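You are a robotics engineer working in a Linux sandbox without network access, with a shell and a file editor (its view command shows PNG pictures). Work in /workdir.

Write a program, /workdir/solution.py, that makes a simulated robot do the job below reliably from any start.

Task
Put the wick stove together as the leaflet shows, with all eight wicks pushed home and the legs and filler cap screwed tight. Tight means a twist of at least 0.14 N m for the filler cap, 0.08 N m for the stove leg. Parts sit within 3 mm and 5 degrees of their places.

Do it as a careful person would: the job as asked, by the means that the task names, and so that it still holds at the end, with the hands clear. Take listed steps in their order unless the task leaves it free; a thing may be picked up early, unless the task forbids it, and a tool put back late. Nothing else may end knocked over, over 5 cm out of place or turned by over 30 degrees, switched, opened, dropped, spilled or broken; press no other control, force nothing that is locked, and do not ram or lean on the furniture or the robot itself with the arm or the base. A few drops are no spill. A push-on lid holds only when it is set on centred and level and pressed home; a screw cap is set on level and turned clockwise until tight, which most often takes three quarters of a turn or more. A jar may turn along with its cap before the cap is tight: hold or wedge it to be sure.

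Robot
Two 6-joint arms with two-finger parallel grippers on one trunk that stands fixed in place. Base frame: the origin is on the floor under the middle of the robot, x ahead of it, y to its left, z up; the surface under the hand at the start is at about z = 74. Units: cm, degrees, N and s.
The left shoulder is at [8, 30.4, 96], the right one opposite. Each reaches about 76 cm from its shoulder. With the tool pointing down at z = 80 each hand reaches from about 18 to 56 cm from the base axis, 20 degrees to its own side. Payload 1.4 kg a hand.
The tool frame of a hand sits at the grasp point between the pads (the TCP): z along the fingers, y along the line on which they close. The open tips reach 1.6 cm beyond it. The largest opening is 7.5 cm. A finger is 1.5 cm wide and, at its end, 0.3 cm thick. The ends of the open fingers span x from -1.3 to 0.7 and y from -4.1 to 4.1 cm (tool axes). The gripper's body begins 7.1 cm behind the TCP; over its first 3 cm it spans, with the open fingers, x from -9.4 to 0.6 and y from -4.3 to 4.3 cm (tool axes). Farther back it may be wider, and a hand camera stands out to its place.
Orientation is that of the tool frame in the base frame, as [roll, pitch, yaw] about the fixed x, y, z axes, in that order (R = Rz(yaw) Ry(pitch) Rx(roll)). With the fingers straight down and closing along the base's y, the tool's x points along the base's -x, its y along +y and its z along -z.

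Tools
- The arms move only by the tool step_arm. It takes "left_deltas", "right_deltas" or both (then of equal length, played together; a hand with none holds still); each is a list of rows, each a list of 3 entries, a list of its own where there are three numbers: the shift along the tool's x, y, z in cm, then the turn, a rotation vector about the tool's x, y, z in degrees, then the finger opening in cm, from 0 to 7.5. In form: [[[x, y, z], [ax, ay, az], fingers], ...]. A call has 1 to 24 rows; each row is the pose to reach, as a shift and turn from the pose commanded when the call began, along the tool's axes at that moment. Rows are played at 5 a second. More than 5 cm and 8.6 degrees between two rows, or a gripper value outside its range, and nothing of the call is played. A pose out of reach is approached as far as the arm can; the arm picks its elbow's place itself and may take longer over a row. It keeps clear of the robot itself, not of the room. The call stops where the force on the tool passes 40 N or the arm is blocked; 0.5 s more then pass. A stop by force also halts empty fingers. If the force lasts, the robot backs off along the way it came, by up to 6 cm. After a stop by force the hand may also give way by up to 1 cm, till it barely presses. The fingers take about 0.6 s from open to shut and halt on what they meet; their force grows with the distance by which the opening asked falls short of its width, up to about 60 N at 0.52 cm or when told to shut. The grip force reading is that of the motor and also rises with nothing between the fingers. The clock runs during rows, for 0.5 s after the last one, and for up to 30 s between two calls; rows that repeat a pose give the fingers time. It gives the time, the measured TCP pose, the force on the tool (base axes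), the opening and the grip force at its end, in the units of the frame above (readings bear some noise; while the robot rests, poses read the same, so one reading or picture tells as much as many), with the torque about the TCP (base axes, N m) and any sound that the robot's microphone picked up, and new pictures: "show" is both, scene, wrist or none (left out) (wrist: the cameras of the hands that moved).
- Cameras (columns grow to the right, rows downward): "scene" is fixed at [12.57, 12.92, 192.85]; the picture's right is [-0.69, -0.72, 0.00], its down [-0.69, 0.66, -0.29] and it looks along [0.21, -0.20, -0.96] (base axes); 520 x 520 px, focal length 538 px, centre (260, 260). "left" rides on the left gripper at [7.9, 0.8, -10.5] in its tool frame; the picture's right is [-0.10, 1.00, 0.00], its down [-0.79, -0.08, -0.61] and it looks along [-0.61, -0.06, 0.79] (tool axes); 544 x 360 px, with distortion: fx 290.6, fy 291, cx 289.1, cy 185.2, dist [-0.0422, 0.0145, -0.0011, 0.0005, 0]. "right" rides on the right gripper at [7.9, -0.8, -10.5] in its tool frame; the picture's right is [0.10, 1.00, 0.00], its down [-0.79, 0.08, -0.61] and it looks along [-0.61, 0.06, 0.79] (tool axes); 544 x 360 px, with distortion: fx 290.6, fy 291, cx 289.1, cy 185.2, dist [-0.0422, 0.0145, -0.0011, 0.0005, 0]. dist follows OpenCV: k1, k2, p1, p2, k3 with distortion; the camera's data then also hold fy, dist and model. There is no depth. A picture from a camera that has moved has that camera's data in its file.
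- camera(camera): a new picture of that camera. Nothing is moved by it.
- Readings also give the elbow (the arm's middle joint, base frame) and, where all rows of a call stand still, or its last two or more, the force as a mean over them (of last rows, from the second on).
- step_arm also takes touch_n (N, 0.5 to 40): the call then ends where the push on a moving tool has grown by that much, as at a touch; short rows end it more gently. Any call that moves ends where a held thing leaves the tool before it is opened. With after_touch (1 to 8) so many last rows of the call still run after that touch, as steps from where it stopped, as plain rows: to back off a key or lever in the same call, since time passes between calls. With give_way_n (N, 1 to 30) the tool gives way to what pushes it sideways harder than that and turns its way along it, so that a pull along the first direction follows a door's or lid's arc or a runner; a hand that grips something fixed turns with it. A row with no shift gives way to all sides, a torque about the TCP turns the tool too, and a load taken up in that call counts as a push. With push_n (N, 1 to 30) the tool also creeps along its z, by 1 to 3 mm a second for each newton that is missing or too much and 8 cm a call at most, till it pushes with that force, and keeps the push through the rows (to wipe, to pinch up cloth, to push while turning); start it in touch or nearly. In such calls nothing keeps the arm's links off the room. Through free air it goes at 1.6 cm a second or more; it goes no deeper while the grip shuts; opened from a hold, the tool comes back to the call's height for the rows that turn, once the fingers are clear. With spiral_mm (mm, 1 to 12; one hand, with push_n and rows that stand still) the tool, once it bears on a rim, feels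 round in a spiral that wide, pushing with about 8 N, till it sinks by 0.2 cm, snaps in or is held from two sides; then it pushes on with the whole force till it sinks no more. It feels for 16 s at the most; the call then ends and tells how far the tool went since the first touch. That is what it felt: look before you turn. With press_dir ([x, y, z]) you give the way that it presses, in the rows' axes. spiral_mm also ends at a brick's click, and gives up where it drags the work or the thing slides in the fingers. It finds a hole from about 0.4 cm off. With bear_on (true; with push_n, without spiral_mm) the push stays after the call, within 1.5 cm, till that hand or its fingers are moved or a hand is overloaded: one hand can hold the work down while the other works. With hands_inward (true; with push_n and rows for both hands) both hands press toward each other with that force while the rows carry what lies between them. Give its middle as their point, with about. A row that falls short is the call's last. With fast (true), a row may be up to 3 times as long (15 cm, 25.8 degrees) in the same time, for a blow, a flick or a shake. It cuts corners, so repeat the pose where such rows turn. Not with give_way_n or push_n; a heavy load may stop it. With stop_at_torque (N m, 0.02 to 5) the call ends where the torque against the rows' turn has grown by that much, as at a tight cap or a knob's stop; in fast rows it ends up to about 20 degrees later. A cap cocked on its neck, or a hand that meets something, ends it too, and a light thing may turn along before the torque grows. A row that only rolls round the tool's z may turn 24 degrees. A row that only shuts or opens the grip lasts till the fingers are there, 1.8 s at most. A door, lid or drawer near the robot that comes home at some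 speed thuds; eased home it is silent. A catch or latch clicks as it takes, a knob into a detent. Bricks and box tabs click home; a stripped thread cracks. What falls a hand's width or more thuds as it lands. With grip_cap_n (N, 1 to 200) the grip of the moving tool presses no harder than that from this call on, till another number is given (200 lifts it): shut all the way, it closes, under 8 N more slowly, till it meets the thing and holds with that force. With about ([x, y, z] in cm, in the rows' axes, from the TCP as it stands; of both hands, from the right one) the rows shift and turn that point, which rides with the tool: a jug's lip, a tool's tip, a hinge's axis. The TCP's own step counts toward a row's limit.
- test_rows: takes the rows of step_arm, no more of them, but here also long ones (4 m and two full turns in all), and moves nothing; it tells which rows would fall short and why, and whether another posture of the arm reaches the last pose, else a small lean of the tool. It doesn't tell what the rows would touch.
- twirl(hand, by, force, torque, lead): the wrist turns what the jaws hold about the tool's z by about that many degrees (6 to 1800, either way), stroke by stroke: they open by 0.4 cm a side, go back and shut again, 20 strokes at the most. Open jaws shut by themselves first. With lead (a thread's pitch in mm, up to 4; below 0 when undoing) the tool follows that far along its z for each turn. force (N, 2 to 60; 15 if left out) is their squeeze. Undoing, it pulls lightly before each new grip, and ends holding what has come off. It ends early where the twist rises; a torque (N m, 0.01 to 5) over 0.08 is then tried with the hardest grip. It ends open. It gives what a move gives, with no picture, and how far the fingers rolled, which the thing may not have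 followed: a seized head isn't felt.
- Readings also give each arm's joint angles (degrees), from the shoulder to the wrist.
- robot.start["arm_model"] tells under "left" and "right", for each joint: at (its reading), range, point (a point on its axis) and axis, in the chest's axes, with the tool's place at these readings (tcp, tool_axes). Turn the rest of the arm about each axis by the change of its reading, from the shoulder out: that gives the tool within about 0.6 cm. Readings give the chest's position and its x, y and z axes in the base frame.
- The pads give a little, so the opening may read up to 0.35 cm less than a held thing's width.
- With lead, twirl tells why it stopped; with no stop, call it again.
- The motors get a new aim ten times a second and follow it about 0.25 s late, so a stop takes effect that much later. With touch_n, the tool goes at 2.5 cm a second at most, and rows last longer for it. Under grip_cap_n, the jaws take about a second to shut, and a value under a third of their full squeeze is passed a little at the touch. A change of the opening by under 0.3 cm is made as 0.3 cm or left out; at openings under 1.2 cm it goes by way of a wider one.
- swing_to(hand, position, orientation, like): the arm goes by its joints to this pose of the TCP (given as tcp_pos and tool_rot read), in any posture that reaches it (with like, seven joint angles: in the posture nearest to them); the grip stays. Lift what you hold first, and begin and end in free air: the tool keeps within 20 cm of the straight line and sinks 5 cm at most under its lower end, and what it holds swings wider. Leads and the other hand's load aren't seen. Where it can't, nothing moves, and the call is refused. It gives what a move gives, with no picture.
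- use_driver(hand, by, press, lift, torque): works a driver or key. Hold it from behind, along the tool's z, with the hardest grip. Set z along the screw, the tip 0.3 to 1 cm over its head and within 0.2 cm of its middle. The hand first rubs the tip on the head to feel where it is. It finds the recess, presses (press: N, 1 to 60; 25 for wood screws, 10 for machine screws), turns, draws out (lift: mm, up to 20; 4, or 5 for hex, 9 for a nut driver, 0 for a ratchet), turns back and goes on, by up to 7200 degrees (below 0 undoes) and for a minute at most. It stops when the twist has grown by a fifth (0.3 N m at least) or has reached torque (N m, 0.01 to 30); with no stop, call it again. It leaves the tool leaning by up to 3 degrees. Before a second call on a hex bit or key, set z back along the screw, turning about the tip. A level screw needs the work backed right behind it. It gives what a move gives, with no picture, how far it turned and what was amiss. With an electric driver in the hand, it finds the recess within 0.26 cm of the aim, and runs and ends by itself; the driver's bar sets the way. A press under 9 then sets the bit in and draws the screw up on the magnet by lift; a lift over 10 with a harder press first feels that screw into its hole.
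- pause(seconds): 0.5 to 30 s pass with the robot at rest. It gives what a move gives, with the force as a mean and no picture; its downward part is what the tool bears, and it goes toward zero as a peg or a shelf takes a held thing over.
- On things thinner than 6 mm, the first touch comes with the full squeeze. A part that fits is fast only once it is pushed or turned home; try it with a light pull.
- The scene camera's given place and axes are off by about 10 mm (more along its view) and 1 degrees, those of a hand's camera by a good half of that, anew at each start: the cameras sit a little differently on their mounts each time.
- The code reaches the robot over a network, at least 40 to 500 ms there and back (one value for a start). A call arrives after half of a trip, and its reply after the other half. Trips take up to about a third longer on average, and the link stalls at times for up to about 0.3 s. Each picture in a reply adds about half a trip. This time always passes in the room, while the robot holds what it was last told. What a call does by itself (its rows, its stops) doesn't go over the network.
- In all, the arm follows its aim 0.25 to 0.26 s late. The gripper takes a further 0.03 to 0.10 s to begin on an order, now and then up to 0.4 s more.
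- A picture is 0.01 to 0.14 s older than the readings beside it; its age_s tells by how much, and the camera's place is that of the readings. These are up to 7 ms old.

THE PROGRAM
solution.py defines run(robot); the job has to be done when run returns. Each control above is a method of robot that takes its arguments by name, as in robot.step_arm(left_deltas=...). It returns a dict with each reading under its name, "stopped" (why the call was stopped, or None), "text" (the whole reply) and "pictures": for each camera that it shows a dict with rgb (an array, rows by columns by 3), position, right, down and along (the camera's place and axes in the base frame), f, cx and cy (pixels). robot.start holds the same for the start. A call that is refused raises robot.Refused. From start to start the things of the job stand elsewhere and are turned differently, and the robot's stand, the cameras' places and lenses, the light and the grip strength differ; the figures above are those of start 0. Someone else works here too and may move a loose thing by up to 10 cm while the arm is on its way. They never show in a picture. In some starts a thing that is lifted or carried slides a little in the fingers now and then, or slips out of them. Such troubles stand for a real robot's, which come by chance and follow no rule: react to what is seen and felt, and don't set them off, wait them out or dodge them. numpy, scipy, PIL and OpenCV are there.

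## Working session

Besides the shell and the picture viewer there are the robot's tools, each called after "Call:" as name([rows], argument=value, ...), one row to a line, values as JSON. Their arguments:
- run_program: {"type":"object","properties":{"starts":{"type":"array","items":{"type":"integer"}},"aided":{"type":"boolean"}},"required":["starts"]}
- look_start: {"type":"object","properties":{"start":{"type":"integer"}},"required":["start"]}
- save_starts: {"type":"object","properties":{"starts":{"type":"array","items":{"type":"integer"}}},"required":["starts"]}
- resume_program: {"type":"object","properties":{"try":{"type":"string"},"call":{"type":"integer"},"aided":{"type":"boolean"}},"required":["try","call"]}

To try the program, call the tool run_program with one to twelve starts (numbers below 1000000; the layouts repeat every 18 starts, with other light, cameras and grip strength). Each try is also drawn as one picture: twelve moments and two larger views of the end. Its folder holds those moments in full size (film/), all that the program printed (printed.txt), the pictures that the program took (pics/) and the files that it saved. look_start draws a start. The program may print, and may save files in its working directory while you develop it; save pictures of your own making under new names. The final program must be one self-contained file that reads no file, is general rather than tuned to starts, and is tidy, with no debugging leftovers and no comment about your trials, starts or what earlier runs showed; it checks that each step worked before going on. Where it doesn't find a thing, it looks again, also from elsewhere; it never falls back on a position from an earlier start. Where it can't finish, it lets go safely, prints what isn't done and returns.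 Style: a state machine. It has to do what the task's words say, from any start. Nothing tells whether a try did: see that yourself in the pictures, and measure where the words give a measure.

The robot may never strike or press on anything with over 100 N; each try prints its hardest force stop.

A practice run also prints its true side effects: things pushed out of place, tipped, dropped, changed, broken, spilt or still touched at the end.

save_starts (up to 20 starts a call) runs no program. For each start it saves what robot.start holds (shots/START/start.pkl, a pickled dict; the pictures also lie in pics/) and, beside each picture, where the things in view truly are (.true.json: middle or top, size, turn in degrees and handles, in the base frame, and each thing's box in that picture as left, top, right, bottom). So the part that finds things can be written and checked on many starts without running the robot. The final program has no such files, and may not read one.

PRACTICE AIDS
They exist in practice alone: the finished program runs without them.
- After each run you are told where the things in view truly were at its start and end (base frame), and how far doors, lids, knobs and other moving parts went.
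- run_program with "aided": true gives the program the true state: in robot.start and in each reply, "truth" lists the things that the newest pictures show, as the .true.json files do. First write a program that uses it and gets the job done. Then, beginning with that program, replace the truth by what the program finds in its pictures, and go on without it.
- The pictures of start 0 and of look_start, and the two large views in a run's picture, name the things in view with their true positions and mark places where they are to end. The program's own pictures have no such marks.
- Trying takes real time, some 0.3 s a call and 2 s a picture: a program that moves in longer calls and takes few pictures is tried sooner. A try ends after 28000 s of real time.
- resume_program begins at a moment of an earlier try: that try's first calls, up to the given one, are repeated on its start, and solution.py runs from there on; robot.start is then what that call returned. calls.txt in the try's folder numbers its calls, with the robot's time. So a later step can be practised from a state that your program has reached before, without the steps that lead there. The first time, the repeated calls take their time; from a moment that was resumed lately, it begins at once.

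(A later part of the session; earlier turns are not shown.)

```bash
cd /workdir && cat src/50_handling.py
```

```text
# ---------------------------------------------------------------------------------------------
# Picking up, steering and screwing
# ---------------------------------------------------------------------------------------------


STOPOVER = 12.0  # the price of putting a thing down to grip it anew
HANDY_TANK = 47.0  # how far ahead the tank may stand for all its seats to be in easy reach
SLIDING = (1.2, 0.25, 1.2, 1.5, 20.0, 1.5)  # how a thing may shift and turn between the pads
HOVER, PROBE = 0.5, 0.7  # how far above a tight spot a thing is lined up, and how deep it is tried
PECKS = [(0.0, 0)] + [(radius, angle) for radius in (0.22, 0.44) for angle in (0, 180, 60, 240, 120, 300)]


class Plan:
    """Which hand takes a thing how, and the thing's poses (of all that are alike) at both ends."""

    def __init__(self, thing, starts, goals):
        """The cheapest of the ways to hold the thing that both ends have in common."""
        self.thing, self.price, self.direct = thing, np.inf, True
        for hand, grip in filter(goals.get, starts):
            (first, start), (last, goal) = starts[hand, grip], goals[hand, grip]
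            if first + last + grip.cost < self.price:
                self.hand, self.grip, self.start, self.goal = hand, grip, start, goal
                self.price = first + last + grip.cost


def offset(kind, T, goal):
    """How far a part's foot is from a goal: sideways, upwards, and in degrees."""
    off = inverse(goal) @ T
    angle = tilt(off) if kind.round else min(gap(off, turn)[1] for turn in kind.turns)
    return norm(off[:2, 3]), off[2, 3], angle


class Worker(Looker):
    """The room, with the skills that all steps share."""

    work_site = None  # points that the watching hand must see, and tool poses that it must leave free

    # Planning

    def plan(self, things, goal, drop, sweep):
        """The first move on the cheapest way to bring one of the things to the goal.

        The thing comes down on the goal from a height of drop, and there swings round by sweep.
        """
        kind = things[0].kind
        holds = list(itertools.product(self.hands, kind.grips))
        goals = self.ways(things[0], goal, holds, drop, sweep)
        starts = {thing: self.ways(thing, thing.T, holds, self.lift_for(thing)) for thing in things}
        if not any(starts.values()):
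            rough = self.ways(things[0], things[0].T, itertools.product(self.hands, kind.rough_grips), 3.0)
            handiest = sorted(rough, key=lambda hold: rough[hold][0] + hold[1].cost)[:8]
            starts[things[0]], holds = rough, holds + handiest
        plans = [Plan(thing, starts[thing], goals) for thing in things]
        if min(plan.price for plan in plans) > STOPOVER + 5:
            stops = [self.ways(things[0], T, holds, 3.0) for T in self.stopovers(kind)]
            last = [Plan(None, stop, goals).price for stop in stops]
            onward = [min([price] + [Plan(None, stop, b).price + STOPOVER + end for b, end in zip(stops, last)])
                      for stop, price in zip(stops, last)]
            for thing, (stop, price) in itertools.product(things, zip(stops, onward)):
                plans.append(Plan(thing, starts[thing], stop))
                plans[-1].price, plans[-1].direct = plans[-1].price + STOPOVER + price, False
        best = min(plans, key=lambda plan: plan.price)
        if best.price == np.inf:
            raise Trouble(f"no hand can bring the {kind.name} to its place")
        return best

    def ways(self, thing, T, holds, rise, sweep=0.0):
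        """For each hand and grip that can hold the thing at a pose: a price, and the best of all poses alike."""
        ways, poses = {}, [T @ turn for turn in thing.kind.turns]
        for hand, grip in holds:
            best = np.inf
            for bound, k in sorted((strain(hand, P @ grip.T), k) for k, P in enumerate(poses)):
                price = self.price(hand, thing, grip, poses[k], rise, sweep) if bound < best else np.inf
                if price < best:
                    best, ways[hand, grip] = price, (price, poses[k])
        return ways

    def price(self, hand, thing, grip, T, rise, sweep):
        """How awkward and cramped it is to hold the thing so, and to raise and swing it."""
        tools = [raised(T @ grip.T, height) for height in (0, rise / 2, rise)]
        price = max(strain(hand, tool) for tool in tools)
        if price < np.inf:
            room = self.clearance(hand, tools, grip.opening, [thing], other_arm=False)
            price += 4 * max(0, 1.0 - room) if room > 0.1 else np.inf
        if price < np.inf and sweep:
            low, high = self.swing(hand, thing, tools[0], T[:3, 3], grip.opening, sweep / 2, 15)
            price += 3 * (sweep / (high - low) - 1) if high - low >= 30 else np.inf
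        return price

    def free_spots(self, radius, count):
        """Level places on and between the boards with nothing near them, handy for both arms first."""
        front = max(board.place[0] for board in self.boards) - 15 + radius
        places = self.ground(self.tank.place, self.tank.place[0] - front, 8, 32)[::5, ::5].reshape(-1, 3)
        rings = [polar(r, a, 0.7) for r in np.arange(0, radius + 3.1, 1.0) for a in range(0, 360, 20)]
        probes = places[:, None] + rings
        free = self.distance(probes.reshape(-1, 3), self.standing()).reshape(len(places), -1).min(1) > 0.6
        places = places[free & (np.ptp(self.level(probes), axis=1) == 0)]
        reach = np.max([np.abs(norm((places - arm_root(hand.side))[:, :2]) - 40) for hand in self.hands], 0)
        spots = []
        for place in places[np.argsort(reach)]:
            if len(spots) < count and all(norm(place - spot) > 8 for spot in spots):
                spots.append(place)
        return spots

    def stopovers(self, kind):
        """Poses in which a part may be put down for a new grip."""
        spots = self.free_spots(kind.radius, 5) if kind is not WICK else []
        if kind is not REST:
            return [pose(spot) for spot in spots]
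        poses = [pose(spot, rot_z(a)) @ lying(0.43, 1.7) for spot in spots[:2] for a in range(0, 360, 45)]
        spots += [apply(self.tank.T, polar(8.7, a + b, RING_FOOT + 0.33)) for a in (0, 120, 240) for b in (-28, 28)]
        return poses + [pose(spot, rot_z(a)) for spot in spots for a in range(0, 180, 30)]

    def swing(self, hand, thing, tool, axis, opening, most, step):
        """The angles between which the tool can swing round an upright axis."""
        def free(angle):
            T = about(axis, rot_z(angle)) @ tool
            return (strain(hand, T) < np.inf
                    and self.clearance(hand, [T], opening, [thing], other_arm=False) > 0.15)

        angles = np.arange(step, most + 1, step)
        return [way * step * len(list(itertools.takewhile(free, way * angles))) for way in (-1, 1)]

    def on_stove(self, thing):
        return norm((thing.place - self.tank.place)[:2]) < 10

    def lift_for(self, thing):
        """How far a thing must come up to be free of what it stands in."""
        if self.on_stove(thing):
            return max(3.0, 1.0 + max(t.place[2] + t.kind.height for t in self.things if t.fitted) - thing.place[2])
        return 4.5 if thing.kind in (WICK, LEG) else 3.0

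    # Picking up and letting go

    def make_way(self, hand, tools):
        """Parks the other hand unless it is well clear of this one at the tool poses."""
        other = self.other(hand)
        balls = np.stack([arm_balls(hand.side, T, WIDEST) for T in tools])
        if arms_apart(balls, arm_balls(other.side, other.tool, other.opening)) < 4:
            self.park(other)

    def move(self, hand, goal, within=0.3):
        """Travels to the goal, and has the other hand make way if need be."""
        self.make_way(hand, [goal])
        path = self.route(hand, goal)
        if path is None:
            self.park(self.other(hand))
        self.travel(hand, goal, within, path)

    def grasp(self, plan):
        """Looks at the thing from just above till its pose is sure, and grips it."""
        thing, hand, grip = plan.thing, plan.hand, plan.grip
        thing.T, hand.asked = plan.start, grip.opening
        upright = tilt(thing.T) < 45
        standoff = thing.kind.height - grip.T[2, 3] + 2.9 if upright else 3.0
        self.make_way(hand, [thing.T @ grip.T])
        for _ in range(3):
            self.move(hand, shifted(thing.T @ grip.T, standoff * (thing.T[:3, 2] if upright else UP)))
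            before = thing.T
            if not match([hand.shot()], [thing], self.freedom(thing, 0.6, 0.15, 4), 0.7, 4, pose(thing.middle),
                         others=self.scenery(hand, [thing]), jump=20).good(0.4):
                thing.T, thing.lost = before, True
                self.blanks.append((thing.kind, thing.place))
                raise Trouble(f"the {thing.kind.name} is not where it was")
            if np.dot(gap(before @ grip.T, thing.T @ grip.T), (1, 0.15)) < 0.7:
                break
        tool = thing.T @ grip.T
        hand.glide([shifted(tool, (standoff - 0.5) * (thing.T[:3, 2] if upright else UP)), tool], 1.0, 0.15)
        width = hand.grip(0)
        if not max(0.05, grip.width - 0.45) < width < grip.width + 0.45:
            thing.lost = True
            raise Trouble(f"the fingers missed the {thing.kind.name}")
        if grip.width < 3:
            thing.T = about(tool[:3, 3], from_rotvec(grip.skew * thing.T[:3, 2])) @ thing.T
        hand.load, hand.hold, hand.held_width = thing, inverse(hand.tool) @ thing.T, width
        hand.hold[1, 3] = (inverse(tool) @ thing.T)[1, 3]

    def take(self, plan):
        self.grasp(plan)
        plan.hand.glide([raised(plan.hand.tool, self.lift_for(plan.thing))], 1.5, 1.0)

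    def let_go(self, hand, opening, rise):
        here, hand.load = hand.tool, None
        hand.follow([here])
        hand.grip(opening)
        if gap(hand.aim, hand.read)[0] > 0.5:
            hand.aim = hand.read
        hand.follow([raised(here, rise)], 1.5)

    def put_down(self, plan):
        """Sets the held thing down on a level surface."""
        hand, thing, tool = plan.hand, plan.thing, plan.goal @ plan.grip.T
        self.move(hand, raised(tool, 2.5))
        match([hand.shot()], [thing], [0.3, 0.05, 0.3, 1, 4, 4], 0.7, 3, hand.tool, others=self.scenery(hand, [thing]),
              jump=8)
        hand.hold = inverse(hand.tool) @ thing.T
        down = (tool @ hand.hold)[:3, :3] @ plan.goal[2, :3]
        goal = pose(plan.goal[:3, 3], turn_onto(unit(down), UP) @ (tool @ hand.hold)[:3, :3])
        hand.glide([raised(goal @ inverse(hand.hold), 0.8)], 1.0, 0.2)
        hand.follow([raised(goal @ inverse(hand.hold), -0.35)], step=0.4, rest=1)
        self.let_go(hand, plan.grip.opening, 3.5)
        thing.T = goal

    def draw_tank_near(self):
        """Pulls a far tank in by its neck, as far as the way is free."""
        tank, rim = self.tank, np.array([polar(10, a, 0.8) for a in range(90, 271, 10)])

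        def run(angle):
            steps = np.arange(0.0, tank.place[0] - HANDY_TANK, 0.5)
            gaps = [self.distance(tank.place + rim + polar(d, angle), self.standing([tank])).min() for d in steps]
            return 0.5 * len(list(itertools.takewhile(lambda room: room > min(0.7, gaps[0] - 0.1), gaps)))

        angle = max((180, 172, 188, 164, 196), key=run)
        if run(angle) < 3:
            return
        neck, way = Thing(TANK_NECK, tank.T @ pose(NECK - UP)), polar(run(angle), angle)
        holds = list(itertools.product(self.hands, TANK_NECK.grips))
        self.things.remove(tank)
        plan = Plan(neck, *(self.ways(neck, T, holds, 3.0) for T in (neck.T, shifted(neck.T, way))))
        self.things.append(tank)
        if plan.price < np.inf:
            hand, tool = plan.hand, plan.start @ plan.grip.T
            hand.asked = plan.grip.opening
            self.move(hand, raised(tool, 3.0))
            self.follow_stove(hand)
            tool = shifted(tool, apply(tank.T, NECK - UP) - neck.place)
            hand.glide([raised(tool, 2.0), tool], 1.0, 0.15)
            hand.grip(0)
            before = hand.tool
            hand.follow([shifted(tool, way)], 0.8, rest=2)
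            tank.T = shifted(tank.T, (hand.tool - before)[:3, 3] * (1, 1, 0))
            self.let_go(hand, plan.grip.opening, 5.0)
            self.find_stove(hand)

    # Steering by eye

    def watch(self, hand, anew=False):
        """Sets the other hand to see the work from the side, across the line of sight from this hand."""
        watcher, (points, tools) = self.other(hand), self.work_site
        middle, distance = points.mean(0), 20 + 0.7 * np.ptp(points, axis=0).max()
        balls = np.stack([arm_balls(hand.side, T, hand.opening + 2) for T in tools])
        eye = apply(tools[0], hand.mount[:3, 3])

        def cost(T):
            room = arms_apart(balls, arm_balls(watcher.side, T, WIDEST))
            crossing = abs(sind(heading(middle - apply(T, watcher.mount[:3, 3])) - heading(middle - eye)))
            stale = 3.0 * (anew and gap(T, watcher.tool)[0] < 8)
            return 6 * (1 - crossing) + max(0, 7 - room) + stale if room > 4 else np.inf

        watcher.asked = WIDEST
        views = self.viewpoints(watcher, points, [hand.load], distance, 50, cost)
        best = list(itertools.islice(views, 1))
        if anew or not best or np.dot(gap(best[0], watcher.tool), (1, 0.15)) > 9 or cost(watcher.tool) > cost(best[0]) + 1:
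            self.go_to_any(watcher, itertools.chain(best, views))

    def two_views(self, hand):
        """Shots of the work from the hand and from the watching hand, set right by the stove."""
        own = self.anchored(hand)[0]
        for loose in (1.0, 1.5, 2.0):
            side, anchored = self.anchored(self.other(hand), loose)
            if anchored:
                return [own, side]
            self.watch(hand, anew=True)
        raise Trouble("the stove is not where it was")

    def sight(self, thing, hand):
        """Where the cameras see a thing in or under a hand, in relation to the stove; None if they do not."""
        shots = self.two_views(hand)
        tool = shots[0].T @ inverse(hand.mount)
        others = [t for t in self.things if t.shape and t is not thing] + gripper_bodies(tool, hand.opening)
        lean, pivot = (1.5, pose(tool[:3, 3])) if hand.load else (0.5, pose(thing.middle))
        usual = np.array([0.25, 0.25, 0.25, lean, lean, FLAT if thing.kind.round else 1.5])
        guesses = [(usual, pivot, 3, 8), (3.5 * usual, pivot, 3, 28), (SLIDING, tool, 12, 28)]
        best, seen = Fit(np.eye(4), 0.0, 0), None
        for spread, frame, tries, jump in guesses[:3 if hand.load else 2]:
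            body = Body(thing.shape, tool @ hand.hold if hand.load else thing.T)
            outcome = match(shots, [body], spread, 0.7, tries, frame, others=others, jump=jump)
            if outcome.good(max(0.45, best.agreement + 0.08)):
                best, seen = outcome, body.T
            if best.good(0.62):
                break
        if seen is not None and hand.load:
            hand.hold = inverse(tool) @ seen
            thing.T = hand.tool @ hand.hold
        return seen

    def pose_to_bring(self, hand, goal):
        """Looks at the held thing. Gives the tool pose that brings it to the goal, and the way left."""
        thing = hand.load
        seen = self.sight(thing, hand)
        hand.check_load()
        if seen is None:
            raise Trouble(f"the {thing.kind.name} is not seen in the fingers")
        if thing.kind.round:
            goal = pose(goal[:3, 3], turn_onto(seen[:3, 2], goal[:3, 2]) @ seen[:3, :3])
        return goal @ inverse(seen) @ hand.tool, offset(thing.kind, seen, goal)

    def steer(self, hand, goal, within):
        """Brings the held thing to the goal by eye. Gives the tool's pose for that."""
        for _ in range(4):
            tool, (aside, height, angle) = self.pose_to_bring(hand, goal)
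            if aside < within and abs(height) < 0.6 and angle < 1.5:
                break
            hand.glide([raised(tool, max(0, min(height, 0.8))), tool], 1.0, 0.15)
        hand.settle(tool, 0.15)
        return tool

    def thread(self, hand, mouth, depth):
        """Brings the held thing past a tight spot, which it meets at the pose mouth, a depth above its seat.

        A thing that catches there is lifted and tried a little aside. Gives the tool's pose at the mouth.
        """
        unsure = heading(mouth[:3, 3] - apply(self.other(hand).tool, self.other(hand).mount[:3, 3]))
        for radius, angle in PECKS:
            aim = shifted(mouth, polar(radius, unsure + angle))
            tool = raised(self.steer(hand, raised(aim, HOVER), 0.2), -HOVER)
            hand.settle(raised(tool, -PROBE), 0.15, 0.3)
            short, allowed = hand.tool[2, 3] - tool[2, 3] + PROBE, 0.27 + max(0.0, PROBE - depth)
            upright, (_, height, lean) = self.pose_to_bring(hand, raised(aim, -PROBE))
            if short < allowed and height + hand.load.kind.radius * sind(lean) < allowed + 0.15:
                return raised(upright, PROBE)
            hand.follow([raised(tool, HOVER + 0.2)], 1.0)
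        raise Trouble(f"the {hand.load.kind.name} does not go in")

    @staticmethod
    def lower(hand, end, beyond):
        """Lets the held thing down to the tool pose, and tells what is left of the way."""
        hand.follow([raised(end, -beyond)], step=0.5, rest=1, touch_n=16)
        hand.check_load()
        return hand.tool[2, 3] - end[2, 3]

    @staticmethod
    def push_home(hand, depth):
        """Works the held thing down a tube, with a wiggle against binding. Tells what is left of the depth."""
        end = raised(hand.tool, -depth)
        for T in line(hand.tool, raised(end, -0.8), 1.2):
            if hand.settle(T, 0.3) or hand.force[2] > 24:
                break
        return hand.tool[2, 3] - end[2, 3]

    # Screwing

    def screw(self, hand, thing, grip, torque):
        """Turns the held thing clockwise, stroke by stroke, till fresh grips turn it no further."""
        start, axis = raised(thing.T @ grip.T, -0.15), thing.place
        low, high = self.swing(hand, thing, start, axis, grip.opening, 65, 5)
        hand.load, stops = None, 0

        def arc(a, b, tool=start):
            return [about(axis, rot_z(x)) @ tool for x in np.linspace(a, b, 16)[1:]]

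        hand.follow(arc(0, low, raised(hand.tool, -0.3)), stop_at_torque=2 * torque)
        angle = heading((hand.tool @ inverse(start))[:3, 0])
        total = -angle
        for _ in range(2200 // max(30, int(high - low))):
            hand.grip(grip.opening)
            back = min(high, max(angle, low + 45)) if stops else high
            hand.follow(arc(angle, back), turn=24, fast=True)
            hand.grip(0)
            quick = total + back - low < 900 and not stops
            stopped = hand.follow(arc(back, low), turn=18 if quick else 4 if stops else 8, fast=quick,
                                  stop_at_torque=torque * (2 if stops else 1))
            if abs(hand.opening - grip.width) > 0.45 or stopped and "torque" not in stopped:
                raise Trouble(f"the fingers lost the {thing.kind.name}")
            angle = heading((hand.tool @ inverse(start))[:3, 0])
            total, stops = total + back - angle, stops + 1 if stopped else 0
            if stops >= 3 and back - angle < 30:
                return total
        raise Trouble(f"the {thing.kind.name} does not come tight")
```

```bash
cd /workdir && cat src/60_assembly.py; cat dev/x4.py dev/hooks.py dev/build.py dev/cp.py
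```

```text
# ---------------------------------------------------------------------------------------------
# The assembly, as a state machine
# ---------------------------------------------------------------------------------------------

PATIENCE = 7  # how often things may go wrong on the way to one seat


class Seat:
    """A part's place on the tank, and the way into it as heights above that place.

    mouths: where the part meets a tight spot. set_on: where it stands before it is pushed or screwed home.
    """

    def __init__(self, kind, T, mouths, set_on=0.0, torque=0.0):
        self.kind, self.T, self.mouths, self.set_on, self.torque = kind, T, mouths, set_on, torque
        self.entry, self.thing = mouths[0] + 1.7, None


def leaflet_seats():
    """All seats, in the order of the leaflet."""
    def at(point, z):
        return pose((point[0], point[1], z))

    return ([Seat(CAP, at(NECK, TANK_TOP), [1.05], 0.48, 0.25)]
            + [Seat(WICK, at(tube, WICK_FOOT), [8.0], 6.5) for tube in TUBES]
            + [Seat(NARROW, pose(7.5 * UP), [4.9, 2.5]), Seat(SPREADER, pose(13.95 * UP), [0.65]),
               Seat(WIDE, pose(6.45 * UP), [10.0, 5.95, 3.55]), Seat(CASING, pose(5.55 * UP), [10.7, 0.85])]
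            + [Seat(LEG, at(stud, TANK_TOP), [1.18], 0.33, 0.15) for stud in STUDS]
            + [Seat(RING, pose(RING_FOOT * UP), [1.1])]
            + [Seat(REST, raised(slot, RING_FOOT + 0.33), [0.86]) for slot in SLOTS])


class Assembly(Worker):
    """Each state is a method that returns the next state, or raises Trouble."""

    def __init__(self, link):
        super().__init__(link)
        self.seats, self.seat, self.job, self.troubles = leaflet_seats(), None, None, 0

    def open_seats(self):
        return [seat for seat in self.seats if seat.thing is None]

    def goal(self, height=0.0):
        """The pose of the part in hand, a height above its seat."""
        return raised(self.tank.T @ self.job.in_tank, height)

    def start(self):
        self.survey()
        return self.arrange

    def arrange(self):
        self.draw_tank_near()
        return self.choose

    def choose(self):
        """Takes the next seat of the leaflet; of several alike, the farthest."""
        self.job, self.troubles = None, 0
        if not self.open_seats():
            return self.finish
        alike = [seat for seat in self.open_seats() if seat.kind is self.open_seats()[0].kind]
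        source = np.mean([t.place for t in self.loose(alike[0].kind)] or [self.tank.place], 0)
        shoulder = arm_root(self.nearest_hand(source).side)
        self.seat = max(alike, key=lambda seat: norm(apply(self.tank.T, seat.T[:3, 3]) - shoulder))
        return self.fetch

    def fetch(self):
        seat = self.seat
        if not self.loose(seat.kind):
            self.search(seat.kind, self.tank.place)
        things = sorted(self.loose(seat.kind), key=lambda thing: norm(thing.place - self.tank.place))
        things = things[:1 if self.on_stove(things[0]) else 3]
        self.job = self.plan(things, self.tank.T @ seat.T, seat.entry, 120 * bool(seat.torque))
        self.job.in_tank, self.job.depth, self.job.turned = inverse(self.tank.T) @ self.job.goal, None, 0
        self.take(self.job)
        return self.carry if self.job.direct else self.stop_over

    def stop_over(self):
        self.put_down(self.job)
        return self.fetch

    def carry(self):
        seat, hand = self.seat, self.job.hand
        tools = [self.goal(height) @ inverse(hand.hold) for height in (seat.mouths[-1], seat.entry + 1, 0)]
        if seat.torque:
            tools += [about(self.goal()[:3, 3], rot_z(a)) @ tools[-1] for a in (-65, -30, 30, 65)]
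        hull = apply(self.goal(seat.mouths[-1] + HOVER), seat.kind.hull)
        marks = apply(self.tank.T, [polar(r, a, z) for a in range(0, 360, 60) for r, z in [(7, max(7, seat.T[2, 3]))]])
        self.work_site = np.vstack([hull[::1 + len(hull) // 12], marks]), tools
        self.move(hand, self.goal(seat.entry) @ inverse(hand.hold))
        self.watch(hand)
        return self.insert

    def insert(self):
        """Brings the part past each tight spot, and lets it down."""
        seat, job, hand = self.seat, self.job, self.job.hand
        for height, lower in zip(seat.mouths, [h + HOVER for h in seat.mouths[1:]] + [seat.set_on]):
            tool = raised(self.thread(hand, self.goal(height), height - seat.set_on), lower - height)
            left = self.lower(hand, tool, 0.25 * (lower == seat.set_on))
            if left > 0.45 and seat.kind is not WICK:
                raise Trouble(f"the {seat.kind.name} does not go down")
        job.thing.T, job.depth = tool @ hand.hold, seat.set_on + left
        return self.fasten if seat.torque else self.press if seat.set_on else self.release

    def press(self):
        self.job.depth = max(0, self.push_home(self.job.hand, self.job.depth))
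        return self.release

    def fasten(self):
        self.job.turned += self.screw(self.job.hand, self.job.thing, self.job.grip, self.seat.torque)
        self.job.depth = 0
        return self.release

    def release(self):
        job = self.job
        self.let_go(job.hand, job.grip.opening, job.thing.kind.height - job.grip.T[2, 3] + 3.2)
        job.thing.T = self.goal()
        return self.inspect

    def inspect(self):
        """Makes sure that the part sits where it belongs. One that came tight after many turns does."""
        seat, job, thing = self.seat, self.job, self.job.thing
        self.follow_stove(self.other(job.hand))
        if job.turned < 600 and not self.sits_right():
            self.watch(job.hand, anew=True)
            if not self.sits_right():
                raise Trouble(f"the {seat.kind.name} does not sit right")
        thing.T, thing.fitted, seat.thing = self.goal(), True, thing
        return self.choose

    def sits_right(self):
        seat, job, thing = self.seat, self.job, self.job.thing
        thing.T = self.goal(job.depth or 0.0)
        seen = self.sight(thing, job.hand)
        thing.lost = seen is None
        if thing.lost:
            return False
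        aside, height, lean = offset(seat.kind, seen, self.goal())
        thing.T, job.depth = seen, max(0.0, height) if seat.set_on and aside < 1.0 else None
        return aside < 0.6 and height + seat.kind.radius * sind(lean) < 0.4 and lean < 6

    def regrip(self):
        """Takes hold again of a part that is on its seat but not yet home."""
        job = self.job
        job.start = self.goal(job.depth)
        self.grasp(job)
        return self.fasten if self.seat.torque else self.press

    def recover(self):
        """Gets the hands free of what went wrong, finds what was lost, and takes the step up again."""
        job = self.job
        if self.seat is None:
            return self.choose if self.tank and self.boards else self.start
        if job and job.hand.load and not job.direct:
            return self.stop_over
        if job and job.hand.load:
            job.hand.follow([raised(job.hand.tool, max(0, self.goal(self.seat.entry)[2, 3] - job.thing.place[2]))], 1.0)
        elif job:
            self.let_go(job.hand, job.grip.opening, 4.0)
        if job and norm((job.hand.tool[:3, 3] - self.tank.place)[:2]) < 15:
            self.follow_stove(self.other(job.hand))
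        if job and job.hand.load:
            return self.carry
        if job and job.depth is not None and self.seat.set_on and not job.thing.lost:
            return self.regrip
        self.job = None
        for thing in [t for t in self.things if t.lost]:
            self.things.remove(thing)
            self.search(thing.kind, thing.place)
        return self.fetch

    def give_up(self):
        """Puts back what is held, where that can be done."""
        if self.job and self.job.hand.load:
            self.job.goal = self.job.start
            self.put_down(self.job)
        return self.finish

    def finish(self):
        for hand in self.hands:
            if hand.load or hand.asked == 0:
                self.let_go(hand, hand.opening + 1.5, 4.0)
        for hand in sorted(self.hands, key=lambda hand: -norm(hand.tool[:3, 3] - (45, 0, TABLE))):
            self.park(hand)

    def work(self, state):
        while state:
            try:
                state = state()
            except (Trouble, ValueError, cv2.error) as trouble:
                print(f"{state.__name__}: {trouble}")
                self.troubles += 1
                ways_on = [self.recover] * PATIENCE + [self.give_up, self.give_up, self.finish, self.finish, None]
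                state = ways_on[self.troubles - 1]
        left = [seat.kind.name for seat in self.open_seats()]
        print("Not fitted: " + ", ".join(left) if left else "The stove is put together.")


def run(robot):
    assembly = Assembly(Link(robot))
    assembly.work(assembly.start)
# full run with checkpoints and truth notes; RESUME='path' continues from a checkpoint; UNTIL=n stops after n seats
TRUE={'filler cap':'filler cap','wick':'cotton wick','narrow sleeve':'narrow pierced sleeve','flame spreader':'flame spreader','wide sleeve':'wide pierced sleeve','casing':'burner casing','leg':'stove leg','top ring':'top ring','pan rest':'pan rest'}
def true_offset(w):
    L=w.hands[0].link.state.get('truth',[]); tank=[t for t in L if t['name']=='stove tank']
    if not tank or not w.seat: return ''
    F=pose((*tank[0]['centre'][:2],74),rot_z(tank[0]['yaw']+90)); want=w.seat.T[:3,3]+w.seat.kind.height/2*UP
    P=[(apply(inverse(F),t['centre'])-want,t.get('tilt')) for t in L if t['name']==TRUE[w.seat.kind.name]]
    return min(P,key=lambda p:norm(p[0])) if P else ''
def _state(name):
    f=getattr(Assembly,name)
    def g(self):
        if name=='choose':
            checkpoint(self,f'{len(self.seats)-len(self.open_seats())} done')
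            if len(self.seats)-len(self.open_seats())>=globals().get('UNTIL',99): return None
        else: note('--',name,self.seat.kind.name if self.seat else '',true_offset(self) if name in('fasten','press','release','recover') else '')
        try: r=f(self)
        except Trouble as e: note('!! TROUBLE',e); checkpoint(self,'trouble',True); raise
        except Exception: note('!! TROUBLE EXC',traceback.format_exc()); raise
        if name=='inspect': note('   TRUE',true_offset(self))
        if name=='start':
            for t in self.things:
                if t.kind is not WICK: note('THING',t.kind.name,t.middle,round(tilt(t.T)),round(heading(t.T[:3,0])))
        return r
    g.__name__=name; setattr(Assembly,name,g)
for n in [n for n,f in vars(Assembly).items() if callable(f) and f.__code__.co_argcount==1 and n not in('open_seats','sits_right')]: _state(n)
_plan=Worker.plan
def _p(self,*a,**k):
    t=time.time(); p=_plan(self,*a,**k); note('   PLAN',p.thing.kind.name,p.thing.place,'%.0fs'%(time.time()-t),p.hand.side,p.grip.pitch,p.grip.width,round(p.price,1),'' if p.direct else p.goal[:3,3]); return p
Worker.plan=_p
_bring=Worker.pose_to_bring
def _b(self,*a):
    r=_bring(self,*a); note('   OFF',np.array(r[1])); return r
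Worker.pose_to_bring=_b
_offset=offset
def offset(*a):
    r=_offset(*a)
    if sys._getframe(1).f_code.co_name=='sits_right': note('   INSPECT',np.array(r))
    return r
_screw=Worker.screw
def _s(self,*a):
    r=_screw(self,*a); note('   SCREWED',round(r)); return r
Worker.screw=_s
_push=Worker.push_home
def _ph(*a):
    r=_push(*a); note('   PUSHED',round(r,2)); return r
Worker.push_home=staticmethod(_ph)
_steer=Worker.steer
def _st(self,*a):
    note('   PECK'); return _steer(self,*a)
Worker.steer=_st
def body(robot):
    link=Link(robot)
    if 'RESUME' in globals():
        w=restore(RESUME,link); fresh=leaflet_seats()
        for a,b in zip(w.seats,fresh): b.thing=a.thing
        w.seats=fresh; w.work(w.choose)
    else:
        w=Assembly(link); w.seats=[x for x in w.seats if x.kind not in globals().get('SKIP',())]; w.work(w.start)
run=dev_run(body)


# ======================= development hooks =======================
import os, io, pickle, time, sys, traceback
np.set_printoptions(precision=2, suppress=True, linewidth=220)
DEV = dict(n=0, log=None, fits=[], t0=time.time(), calls=[], last=None, pics=0)
def note(*a):
    DEV['log'].write(' '.join(str(x) for x in a) + '\n'); DEV['log'].flush()
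_call = Link.call
def _logged(self, control, **k):
    DEV['n'] += 1
    r = _call(self, control, **k)
    side = [s for s in ('left', 'right') if s + '_deltas' in k or k.get('hand') == s]
    if control != 'camera':
        opts = {a: (np.round(b, 2).tolist() if not isinstance(b, (str, bool)) else b) for a, b in k.items() if 'deltas' not in a}
        s = side[0] if side else 'left'
        extra = {a[-25:]: b for a, b in r.items() if not a.startswith(('left', 'right', 'chest')) and a not in ('stopped', 'text', 'clock', 'pictures', 'truth', 'arm_model') and 'so far' not in a}
        rows = k.get(s + '_deltas')
        J = lambda v, d: ','.join(f'{x:.{d}f}' for x in v)
        note(f"#{DEV['n']} t{r['clock']:.0f} {s[0]}", f"{len(rows)}x {norm(np.array(rows[-1][0])):.1f}cm {norm(np.array(rows[-1][1])):.0f}d" if rows else control, *[f'{a[:6]}={b}' for a, b in opts.items() if a not in ('press_dir', 'hand')], '>', J(r[s + '_tcp_pos'], 2), 'F', J(r[s + '_force'], 0), 'Mz', r[s + '_moment'][2], 'o', r[s + '_opening'], ('STOP ' + r['stopped']) if r['stopped'] else '', extra or '')
    else:
        r['pictures'][k['camera']]['call'] = (DEV['n'], k['camera'], DEV['pics']); DEV['pics'] += 1
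    DEV['last'] = r
    return r
Link.call = _logged
_shot_init = Shot.__init__
def _init(self, picture, *a, **k):
    _shot_init(self, picture, *a, **k); self.call = picture.get('call', (0, 'x', -1)); self.dir = os.getcwd()
Shot.__init__ = _init
def _shapes():
    d = {('kind', k.name): k.shape for k in globals().values() if isinstance(k, Kind) and k.shape}
    d.update({('finger', s): f for s, f in FINGER_SHAPES.items()}); d['palm', 0] = PALM
    d.update({('sketch', k.name + str(i)): x.shape for k, L in SKETCHES.items() for i, x in enumerate(L) if x.shape is not k.shape})
    return d
_match = match
def match(shots, bodies, spread, *a, **k):
    names = {id(v): n for n, v in _shapes().items()}
    pack = lambda B: [(names.get(id(b.shape)), b.T.copy()) for b in B]
    before = pack(bodies); t = time.time()
    out = _match(shots, bodies, spread, *a, **k)
    name = (before[0][0] or ('', '?'))[1]
    c = apply(before[0][1], [0, 0, 0])
    note(f"   fit{len(DEV['fits'])} {name} {[s.call[0] for s in shots]} a={out.agreement:.2f} n={out.points} d={','.join('%.2f' % x for x in apply(out.motion, c) - c)} r={','.join('%.1f' % x for x in to_rotvec(out.motion))}")
    DEV['fits'].append(dict(shots=[(s.call, s.T.copy(), [(names[id(f)], T) for f, T in s.fingers]) for s in shots], before=before, after=pack(bodies), spread=spread, a=a, k={**k, 'others': pack(k.get('others', ()))}, agreement=out.agreement))
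    return out
_evidence = Sketch.evidence
def _ev(self, shots, places, hulls):
    t = time.time(); E = _evidence(self, shots, places, hulls); best = E.max(0); out = []
    for k in range(4):
        i = np.unravel_index(best.argmax(), best.shape); out.append(f'{best[i]:.2f}@{places[i][0]:.0f},{places[i][1]:.0f}'); best[norm((places - places[i])[..., :2]) < 3] = 0
    note('   EV', [k.name for k, L in SKETCHES.items() if self in L][0], len(shots), *out, '%.1fs' % (time.time() - t)); return E
Sketch.evidence = _ev
class _P(pickle.Pickler):
    def persistent_id(self, o):
        if isinstance(o, Kind): return ('kind', o.name)
        if isinstance(o, Link): return ('link',)
        if isinstance(o, Shape): return ('shape', [n for n, v in _shapes().items() if v is o][0])
        if isinstance(o, type) and globals().get(o.__name__) is o: return ('class', o.__name__)
    def reducer_override(self, o):
        if globals().get(type(o).__name__) is type(o): return object.__new__, (type(o),), o.__dict__
        return NotImplemented
def checkpoint(obj, label='', quiet=False):
    os.makedirs('cp', exist_ok=True)
    with open(f"cp/{DEV['n']}.pkl", 'wb') as f: _P(f).dump(obj)
    if not quiet: note(f"== checkpoint {DEV['n']} {label} real {time.time() - DEV['t0']:.0f}s cpu {time.process_time():.0f}s")
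def restore(path, link):
    class U(pickle.Unpickler):
        def persistent_load(self, p):
            if p[0] == 'kind': return [k for k in globals().values() if isinstance(k, Kind) and k.name == p[1]][0]
            if p[0] == 'shape': return _shapes()[p[1]]
            return link if p[0] == 'link' else globals()[p[1]]
    DEV['n'] = int(os.path.basename(path)[:-4])
    return U(open(path, 'rb')).load()
def truth(link, name): return [t for t in link.state.get('truth', []) if t['name'] == name]
def dev_run(body):
    def run(robot):
        DEV['log'] = open('log.txt', 'w')
        try: body(robot)
        except Exception:
            note(traceback.format_exc()); print(traceback.format_exc()[-150:])
        finally:
            pickle.dump((DEV['fits'], DEV['pics']), open('fits.pkl', 'wb')); note('real %.0f s' % (time.time() - DEV['t0']))
    return run
import sys,glob
# build.py [extra files...] : src/*.py (+ dev/hooks.py + extras) -> solution.py ; KEY=VALUE args are appended
src='\n\n'.join(open(f).read().strip('\n')+'\n' for f in sorted(glob.glob('/workdir/src/*.py')))
files=[a for a in sys.argv[1:] if '=' not in a]
if files: src+=open('/workdir/dev/hooks.py').read()+''.join('\n'+a+'\n' for a in sys.argv[1:] if '=' in a)+''.join('\n'+open('/workdir/dev/'+f).read() for f in files)
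compile(src,'solution.py','exec'); open('/workdir/solution.py','w').write(src); print(len(src.splitlines()),'lines')
# world(run, n): the Assembly at a checkpoint, with a fake link whose readings follow the aims
exec(open('/workdir/dev/refit.py').read())
class FL:
    def __init__(s): s.state={}
def put(hand,T,opening=None):
    st=hand.link.state; st[hand.side+'_tcp_pos']=T[:3,3].tolist(); st[hand.side+'_tool_rot']=Rotation.from_matrix(T[:3,:3]).as_euler('xyz',degrees=True).tolist(); hand.aim=T
    st[hand.side+'_opening']=(hand.held_width if hand.load else hand.asked) if opening is None else opening; st[hand.side+'_force']=[0,0,0]
def world(run,n):
    link=FL(); SH=shapes()
    class U(pickle.Unpickler):
        def persistent_load(self,p):
            if p[0]=='kind': return [k for k in globals().values() if isinstance(k,Kind) and k.name==p[1]][0]
            if p[0]=='shape': return SH[p[1]]
            return link if p[0]=='link' else globals()[p[1]]
    if n<0: n=sorted(int(f[:-4]) for f in os.listdir(rundir(run)+'/cp'))[-n-1]
    w=U(open(f'{rundir(run)}/cp/{n}.pkl','rb')).load()
    for h in w.hands: put(h,h.aim)
    return w
```

```bash
cd /workdir && cat dev/refit.py dev/ed.py dev/mfits.py dev/sum.sh dev/summ.py dev/l.sh dev/t_plan.py dev/lib.py; ls; ls tries 2>/dev/null | tail -20; df -h . | tail -1
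```

```text
# helpers: logged(runs, kind, when) -> list of (run, idx); refit(run, idx, **changes)
exec(open('/workdir/dev/fits.py').read().split("if __name__")[0])
import re
_F={}
def F_of(run):
    if run not in _F: _F[run]=fits(run)
    return _F[run]
def logged(nums,kind):
    """(run, idx, state, n-th fit of the kind in that state)"""
    out=[]
    for num in nums:
        for d in sorted(glob.glob(f'/workdir/runs/{num:03d}_start*')):
            run=f"{num}_{d.split('start')[-1]}"; state='';n=0
            for l in open(d+'/log.txt'):
                if l.startswith('-- '): state=l.split()[1]; n=0
                m=re.match(r'\s+fit(\d+) '+kind+r' \[',l)
                if m: out.append((run,int(m[1]),state,n)); n+=1
    return out
def refit(run,idx,spread=None,**k):
    F=F_of(run)[idx]; shots,b0,b1,oth=unpack(run,F); T0=b0[0].T
    out=match(shots,b0,F['spread'] if spread is None else spread,*F['a'],**{**F['k'],'others':oth,**k})
    return out,shots,b0,oth,T0
def brief(out,T0,z=0):
    c=apply(T0,(0,0,z)); R=T0[:3,:3].T
    return f"a{out.agreement:.2f} n{out.points:<3d} d{','.join('%5.2f'%x for x in R@(apply(out.motion,c)-c))} r{','.join('%4.1f'%x for x in R@to_rotvec(out.motion))}"
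def save(ims,cols):
    if os.path.exists('/tmp/a.png'): os.remove('/tmp/a.png')
    tile(ims,cols)
def sub(path, old, new, count=1):
    path='/workdir/src/'+path if '/' not in path else path
    s=open(path).read(); assert s.count(old)>=1, (path, old[:60]); open(path,'w').write(s.replace(old,new,count))
def between(path, a, b, new):
    path='/workdir/src/'+path if '/' not in path else path
    s=open(path).read(); i=s.index(a); j=s.index(b,i) if b else len(s); open(path,'w').write(s[:i]+new+s[j:])
# mfits.py cols scale WxH run:idx[b] ... : logged fits of several runs -> /tmp/a.png  (suffix b = before, n = no overlay)
src=open('/workdir/dev/fits.py').read().split("if __name__")[0]; exec(src)
ims=[]; box=tuple(map(int,sys.argv[3].split('x'))); C={}
for a in sys.argv[4:]:
    run,a=a.split(':')
    if run not in C: C[run]=fits(run)
    F=C[run][int(a.rstrip('bn'))]; shots,b0,b1,oth=unpack(run,F)
    for s in shots:
        B=b0 if a[-1]=='b' else b1; bx=box
        if a[-1]=='n':
            c=s.project(apply(B[0].T,B[0].shape.creases[:,:3])); c=(c.min(0)+c.max(0))/2; x0=int(np.clip(c[0]-box[0]/2,0,s.size[0]-box[0])); y0=int(np.clip(c[1]-box[1]/2,0,s.size[1]-box[1])); bx=(x0,y0,x0+box[0],y0+box[1]); B=[]
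        ims.append(draw(s,B,oth,sc=float(sys.argv[2]),box=bx,gamma=.8,label=f"{run}:{a} #{s.call[0]} {F['agreement']:.2f}"))
if os.path.exists('/tmp/a.png'): os.remove('/tmp/a.png')
tile(ims,int(sys.argv[1]))
#!/bin/bash
# sum.sh run(3 digits) [starts] : one line per seat
r=$1; shift; S="$@"; [ -z "$S" ] && S=$(ls -d /workdir/runs/${r}_start* | sed 's/.*start//' | sort -n)
for s in $S; do echo "=== $s"; python3 - /workdir/runs/${r}_start$s/log.txt "${ONLY:-}" <<'PY'
import sys,re
out=[];t='0';t0=0
for l in open(sys.argv[1]):
    l=re.sub(r'\s+',' ',l.replace('array','').strip()); m=re.match(r'#\d+ t(\d+)',l)
    if m:
        t=int(m[1])
        if 'spiral' in l: out.append('spiral')
    elif l.startswith('PLAN'): m=re.match(r'PLAN (.*?) \[(.*?)\] (\d+)s (.)\S+ (\S+) (\S+) (\S+)(.*)',l); out.append(f"{m[1].split()[0]}({','.join('%.0f'%float(x) for x in m[2].split()[:2])}) {m[4]}{m[5]}"+(' via '+m[8] if m[8].strip() else ''))
    elif l.startswith('INSPECT'): out.append('I'+l[8:].replace('[ ','['))
    elif l.startswith('PECK'): out[-1:]=[out[-1]+'p'] if out and set(out[-1])=={'p'} else out[-1:]+['p']
    elif l.startswith('PUSHED'): out.append('L'+l[7:])
    elif l.startswith('SCREWED'): out.append(l[8:]+'d')
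    elif l.startswith('TRUE (('): out.append('T'+re.sub(r'[()\[\] ]','',l[4:]))
    elif l.startswith('!! TROUBLE'): out.append('!'+l[11:].replace('the ','')+'@'+str(t))
    elif l.startswith(('Traceback','real')) or 'Error' in l: out.append(l[:80])
    elif l.startswith('== check'):
        s=' '.join(out)
        if not sys.argv[2] or '!' in s or 'spiral' in s or 'via' in s: print(f"#{l.split()[2]} {t-t0}s",s[:700])
        out=[];t0=t
print('end t',t,' '.join(out)[:900])
PY
done
import json,glob,pickle
for s in range(18):
    seen={}
    for c in ['scene','left','right']:
        for t in json.load(open(f'shots/{s}/pics/000_{c}.true.json'))['things']:
            seen[(t['name'],tuple(t['centre']))]=t
    d=pickle.load(open(f'shots/{s}/start.pkl','rb'))
    print('== start',s, d['left_tcp_pos'], d['right_tcp_pos'], d['pictures']['scene']['position'], d['pictures']['scene']['f'])
    w=[t for t in seen.values() if t['name']=='cotton wick']
    print('   wicks',len(w),[t['centre'] for t in w][:1],[t['centre'] for t in w][-1:], w[0]['size'], w[0]['yaw'])
    for t in seen.values():
        if t['name']!='cotton wick': print('  ',{k:v for k,v in t.items() if k!='box'}.values().__repr__()[12:])
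#!/bin/bash
# l.sh run regex [n] : compact log from the first line matching regex
W=400 /workdir/dev/log.sh "$1" "$2" | grep -v "fit[0-9]* tank \[.*a=0.[6-9]" | sed 's/STOP stopped in row \([0-9]*\) ([a-z]* hand): \(.\{22\}\).*/STOP \1 \2 /; s/ Mz [-0-9.]*//; s/array//' | cut -c1-${W:-150} | head -${3:-60}
exec(open('/workdir/dev/surv.py').read())
NAMES={'narrow pierced sleeve':NARROW,'flame spreader':SPREADER,'wide pierced sleeve':WIDE,'burner casing':CASING,'pan rest':REST}
K={k.name:k for k in globals().values() if isinstance(k,Kind)}
def layout(s):
    S=surv(s); w=Assembly(FL(S['start'])); w.things=[Thing(K[n],T) for n,T in pickle.load(open(f'/workdir/dev/lay{s}.pkl','rb'))]
    w.tank=w.things[0]; w.tank.fitted=True; w.boards=w.things[1:3]
    tt=[t for t in S['all'] if t['name']=='stove tank'][0]; M=w.tank.T@inverse(pose((*tt['centre'][:2],74),rot_z(tt['yaw']+90)))
    for t in S['all']:
        if t['name'] in NAMES:
            k=NAMES[t['name']]; c=apply(M,t['centre']); L=[x for x in w.things if x.kind is k]
            if min([norm(x.middle-c) for x in L],default=99)>2:
                if len(L)==COUNTS[k]: w.things.remove(L[-1])
                R=rot_z(t['yaw'])@(rot_x(90) if t['tilt']>60 else np.eye(3)); w.things.append(Thing(k,pose(c,R)@pose(-k.height/2*UP)))
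    for t in w.loose(REST):
        if abs(wrap(tilt(t.T),90))<4:
            k=2 if tilt(t.T)<45 else 1; t.T=about(t.middle,turn_onto(t.T[:3,k]*np.sign(t.T[2,k]),UP))@t.T; t.T=raised(t.T,w.level(t.middle)-apply(t.T,REST.hull)[:,2].min())
    if w.missing(CAP): w.things.append(Thing(CAP,pose((22,47,74))))
    return w
if __name__=='__main__':
  for s in map(int,sys.argv[1:]):
    w=layout(s); out=[]; t0=time.time(); w.tank.T[0,3]=min(w.tank.T[0,3],47 if w.tank.T[0,3]>50 else 99)
    while w.open_seats():
        w.choose(); seat=w.seat
        if not w.loose(seat.kind): seat.thing=1; continue
        txt=seat.kind.name.split()[-1][:3]+':'
        for hop in range(4):
            things=sorted(w.loose(seat.kind),key=lambda t:norm(t.place-w.tank.place))[:3]; thing=things[0]
            try: p=w.plan(things,w.tank.T@seat.T,seat.entry,120*bool(seat.torque))
            except Trouble: txt+=f'NONE{thing.place[:2].round().astype(int)}t{tilt(thing.T):.0f}'; break
            thing=p.thing; thing.T=p.goal; sw=''
            if p.direct and seat.torque: lo,hi=w.swing(p.hand,thing,p.goal@p.grip.T,p.goal[:3,3],p.grip.opening,65,5); sw=f'/{hi-lo}'
            txt+=f"{p.hand.side[0]}{p.grip.pitch}{'e' if p.grip.width==4.4 else ''}{sw}{'*%d'%p.grip.skew if p.grip in seat.kind.rough_grips else ''}"+(f'({p.price:.0f})' if p.price>12 else '')
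            if p.direct: break
            txt+=f">{'F' if p.goal[2,3]>85 else 'T'}{'l' if tilt(p.goal)>45 else ''}>"
        if seat.kind in (CAP,REST) or p.price>12 or 'NONE' in txt or '>' in txt: out.append(txt)
        thing.T=w.tank.T@seat.T; thing.fitted=True; seat.thing=thing
    print(s,w.tank.place[:2].round(),' '.join(out).replace('wic:',''),'%.0fs'%(time.time()-t0),flush=True)
import glob,pickle,sys,os,time,json
for f in sorted(glob.glob('/workdir/src/*.py')): exec(compile(open(f).read(),f,'exec'))
sys.path.insert(0,'/workdir/dev')
from show import load, tile
np.set_printoptions(precision=2,suppress=True,linewidth=200)
def start_of(s): return pickle.load(open(f'/workdir/shots/{s}/start.pkl','rb'))
def read_pose(r,h): return pose(r[h+'_tcp_pos'],Rotation.from_euler('xyz',r[h+'_tool_rot'],degrees=True).as_matrix())
def draw(shot,bodies,others=(),sc=2,box=None,allp=False,label='',gamma=1.0):
    im=cv2.resize((255*(np.clip(shot.rgb,0,255)/255)**gamma).astype(np.uint8),None,fx=sc,fy=sc,interpolation=cv2.INTER_CUBIC)
    P=np.zeros((0,2))
    if bodies:
        if allp:
            X=np.vstack([apply(b.T,b.shape.outline(apply(inverse(b.T),shot.eye))[0]) for b in bodies])
            X=X[cast_all([*bodies,*others,*shot.own_parts()],shot.eye,unit(X-shot.eye))[0]>norm(X-shot.eye)-.06]
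        else: X=Edges(shot,bodies,others).X
        P=shot.project(X)
        for u in np.clip(P,-99,9999): cv2.circle(im,tuple(((u+.5)*sc).astype(int)),1,(255,0,255),-1)
    if box is not None:
        if len(box)==2:
            c=(P.min(0)+P.max(0))/2 if len(P) else shot.size/2
            x0=int(np.clip(c[0]-box[0]/2,0,shot.size[0]-box[0])); y0=int(np.clip(c[1]-box[1]/2,0,shot.size[1]-box[1])); box=(x0,y0,x0+box[0],y0+box[1])
        im=np.ascontiguousarray(im[int(box[1]*sc):int(box[3]*sc),int(box[0]*sc):int(box[2]*sc)])
    cv2.putText(im,str(label),(3,14),0,.5,(255,255,0),1)
    return im
from scipy.spatial import cKDTree
def tune(make,g,free,views,spread,reaches=(4,3,2,2),prior=1.0,verbose=True):
    """views: list of groups; group=(list of (shot,arg,others)), T=shared pose. make(g,arg)->list of (shape,Tlocal)"""
    for reach in reaches:
        n=len(free); H=np.diag(np.r_[np.full(n,1/prior**2),np.tile(1/np.array(spread,float)**2,len(views))]); b=np.zeros(len(H)); allerr=[]
        cache={}
        def mk(i,arg):
            if (i,arg) not in cache: cache[i,arg]=make(g if i<0 else {**g,free[i]:g[free[i]]+.01},arg)
            return cache[i,arg]
        for vi,v in enumerate(views):
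            sl=slice(n+6*vi,n+6*vi+6); v.setdefault('x',np.zeros(6)); v.setdefault('T0',v['T'].copy()); b[sl]-=v['x']/np.array(spread,float)**2
            for shot,arg,others in v['shots']:
                B=[Body(s,v['T']@T) for s,T in mk(-1,arg)]; e=Edges(shot,B,others)
                if v.get('keep'): k=v['keep'](shot.project(e.X)); e.X,e.normals,e.contrast=e.X[k],e.normals[k],e.contrast[k]
                if len(e)<5: continue
                px=shot.project(e.X); found,st=e.search(px,reach); err=((found-px)*e.normals).sum(1)
                w=np.clip((st-2)/10,0,1)/(1+(err/max(.8,reach/4))**2)/max(1,len(e)/60)/.5; allerr.append(np.abs(err[st>5]))
                J=np.zeros((len(e),len(H))); F=v['T']; P=apply(inverse(F),e.X)
                pull=np.stack([((shot.project(e.X+.01*a)-px)*e.normals).sum(1)/.01 for a in F[:3,:3].T],1); J[:,sl]=np.c_[pull,np.radians(np.cross(P,pull))]
                for i in range(n):
                    O=[(F@T,*s.outline(apply(inverse(F@T),shot.eye))) for s,T in mk(i,arg)]
                    X=np.vstack([apply(T,p) for T,p,_ in O]); D=np.vstack([d@T[:3,:3].T for T,_,d in O]); dd,j=cKDTree(X).query(e.X)
                    J[:,i]=np.where(dd<.025,((shot.project(X[j])-px)*e.normals).sum(1)/.01,0)
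                H+=J.T@(J*w[:,None]); b+=J.T@(w*err)
        x=np.linalg.solve(H,b)
        for i,k in enumerate(free): g[k]=float(g[k]+x[i])
        for vi,v in enumerate(views): d=x[n+6*vi:n+6*vi+6]; v['x']+=d; v['T']=v['T']@pose(d[:3],from_rotvec(d[3:]))
        if verbose: print(reach,'med %.2f'%np.median(np.concatenate(allerr)),{k:round(g[k],2) for k in free})
    return g
class FakeLink:
    def __init__(s,r): s.state=r
def truth_of(r,name): return [t for t in r['truth'] if t['name']==name]
def calibrated(L,T0,start,tags=('tank','cal')):
    """hands calibrated from the tank views of a log; returns shot(i)"""
    link=FakeLink(start); H={h:Hand(link,h) for h in ('left','right')}; sight=[]
    def shot(i):
        t,c,r=L[i][:3]; link.state=r; h=H[c]; tool=h.tool
        return Shot(r['pictures'][c],tool@h.mount,gripper_bodies(tool,h.opening))
    for h in H.values():
        idx=[i for i,(t,c,r) in enumerate(L) if c==h.side and t in tags]
        op=[i for i,(t,c,r) in enumerate(L) if c==h.side and r[c+'_opening']>7.4]
        if op: h.find_mount([shot(i) for i in op[:4]])
        for i in idx:
            s=shot(i); b=Body(TANK.shape,T0.copy()); F=match([s],[b],[1,1,1,3,3,3],.75,6,pose(b.place+8*UP),jump=40,reaches=(8,5,3.5,2.5,2,2))
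            if F.agreement>.7: sight.append((h,h.read,inverse(s.T)@b.T))
    T=calibrate(list(H.values()),sight,T0); print('tank moved',(inverse(T0)@T)[:3,3],to_rotvec(inverse(T0)@T),len(sight))
    return shot,T@inverse(T0),H
bak
dev
pics
runs
shots
solution.py
src
start0
/dev/vda        252G  2.7G   79G   4% /
```

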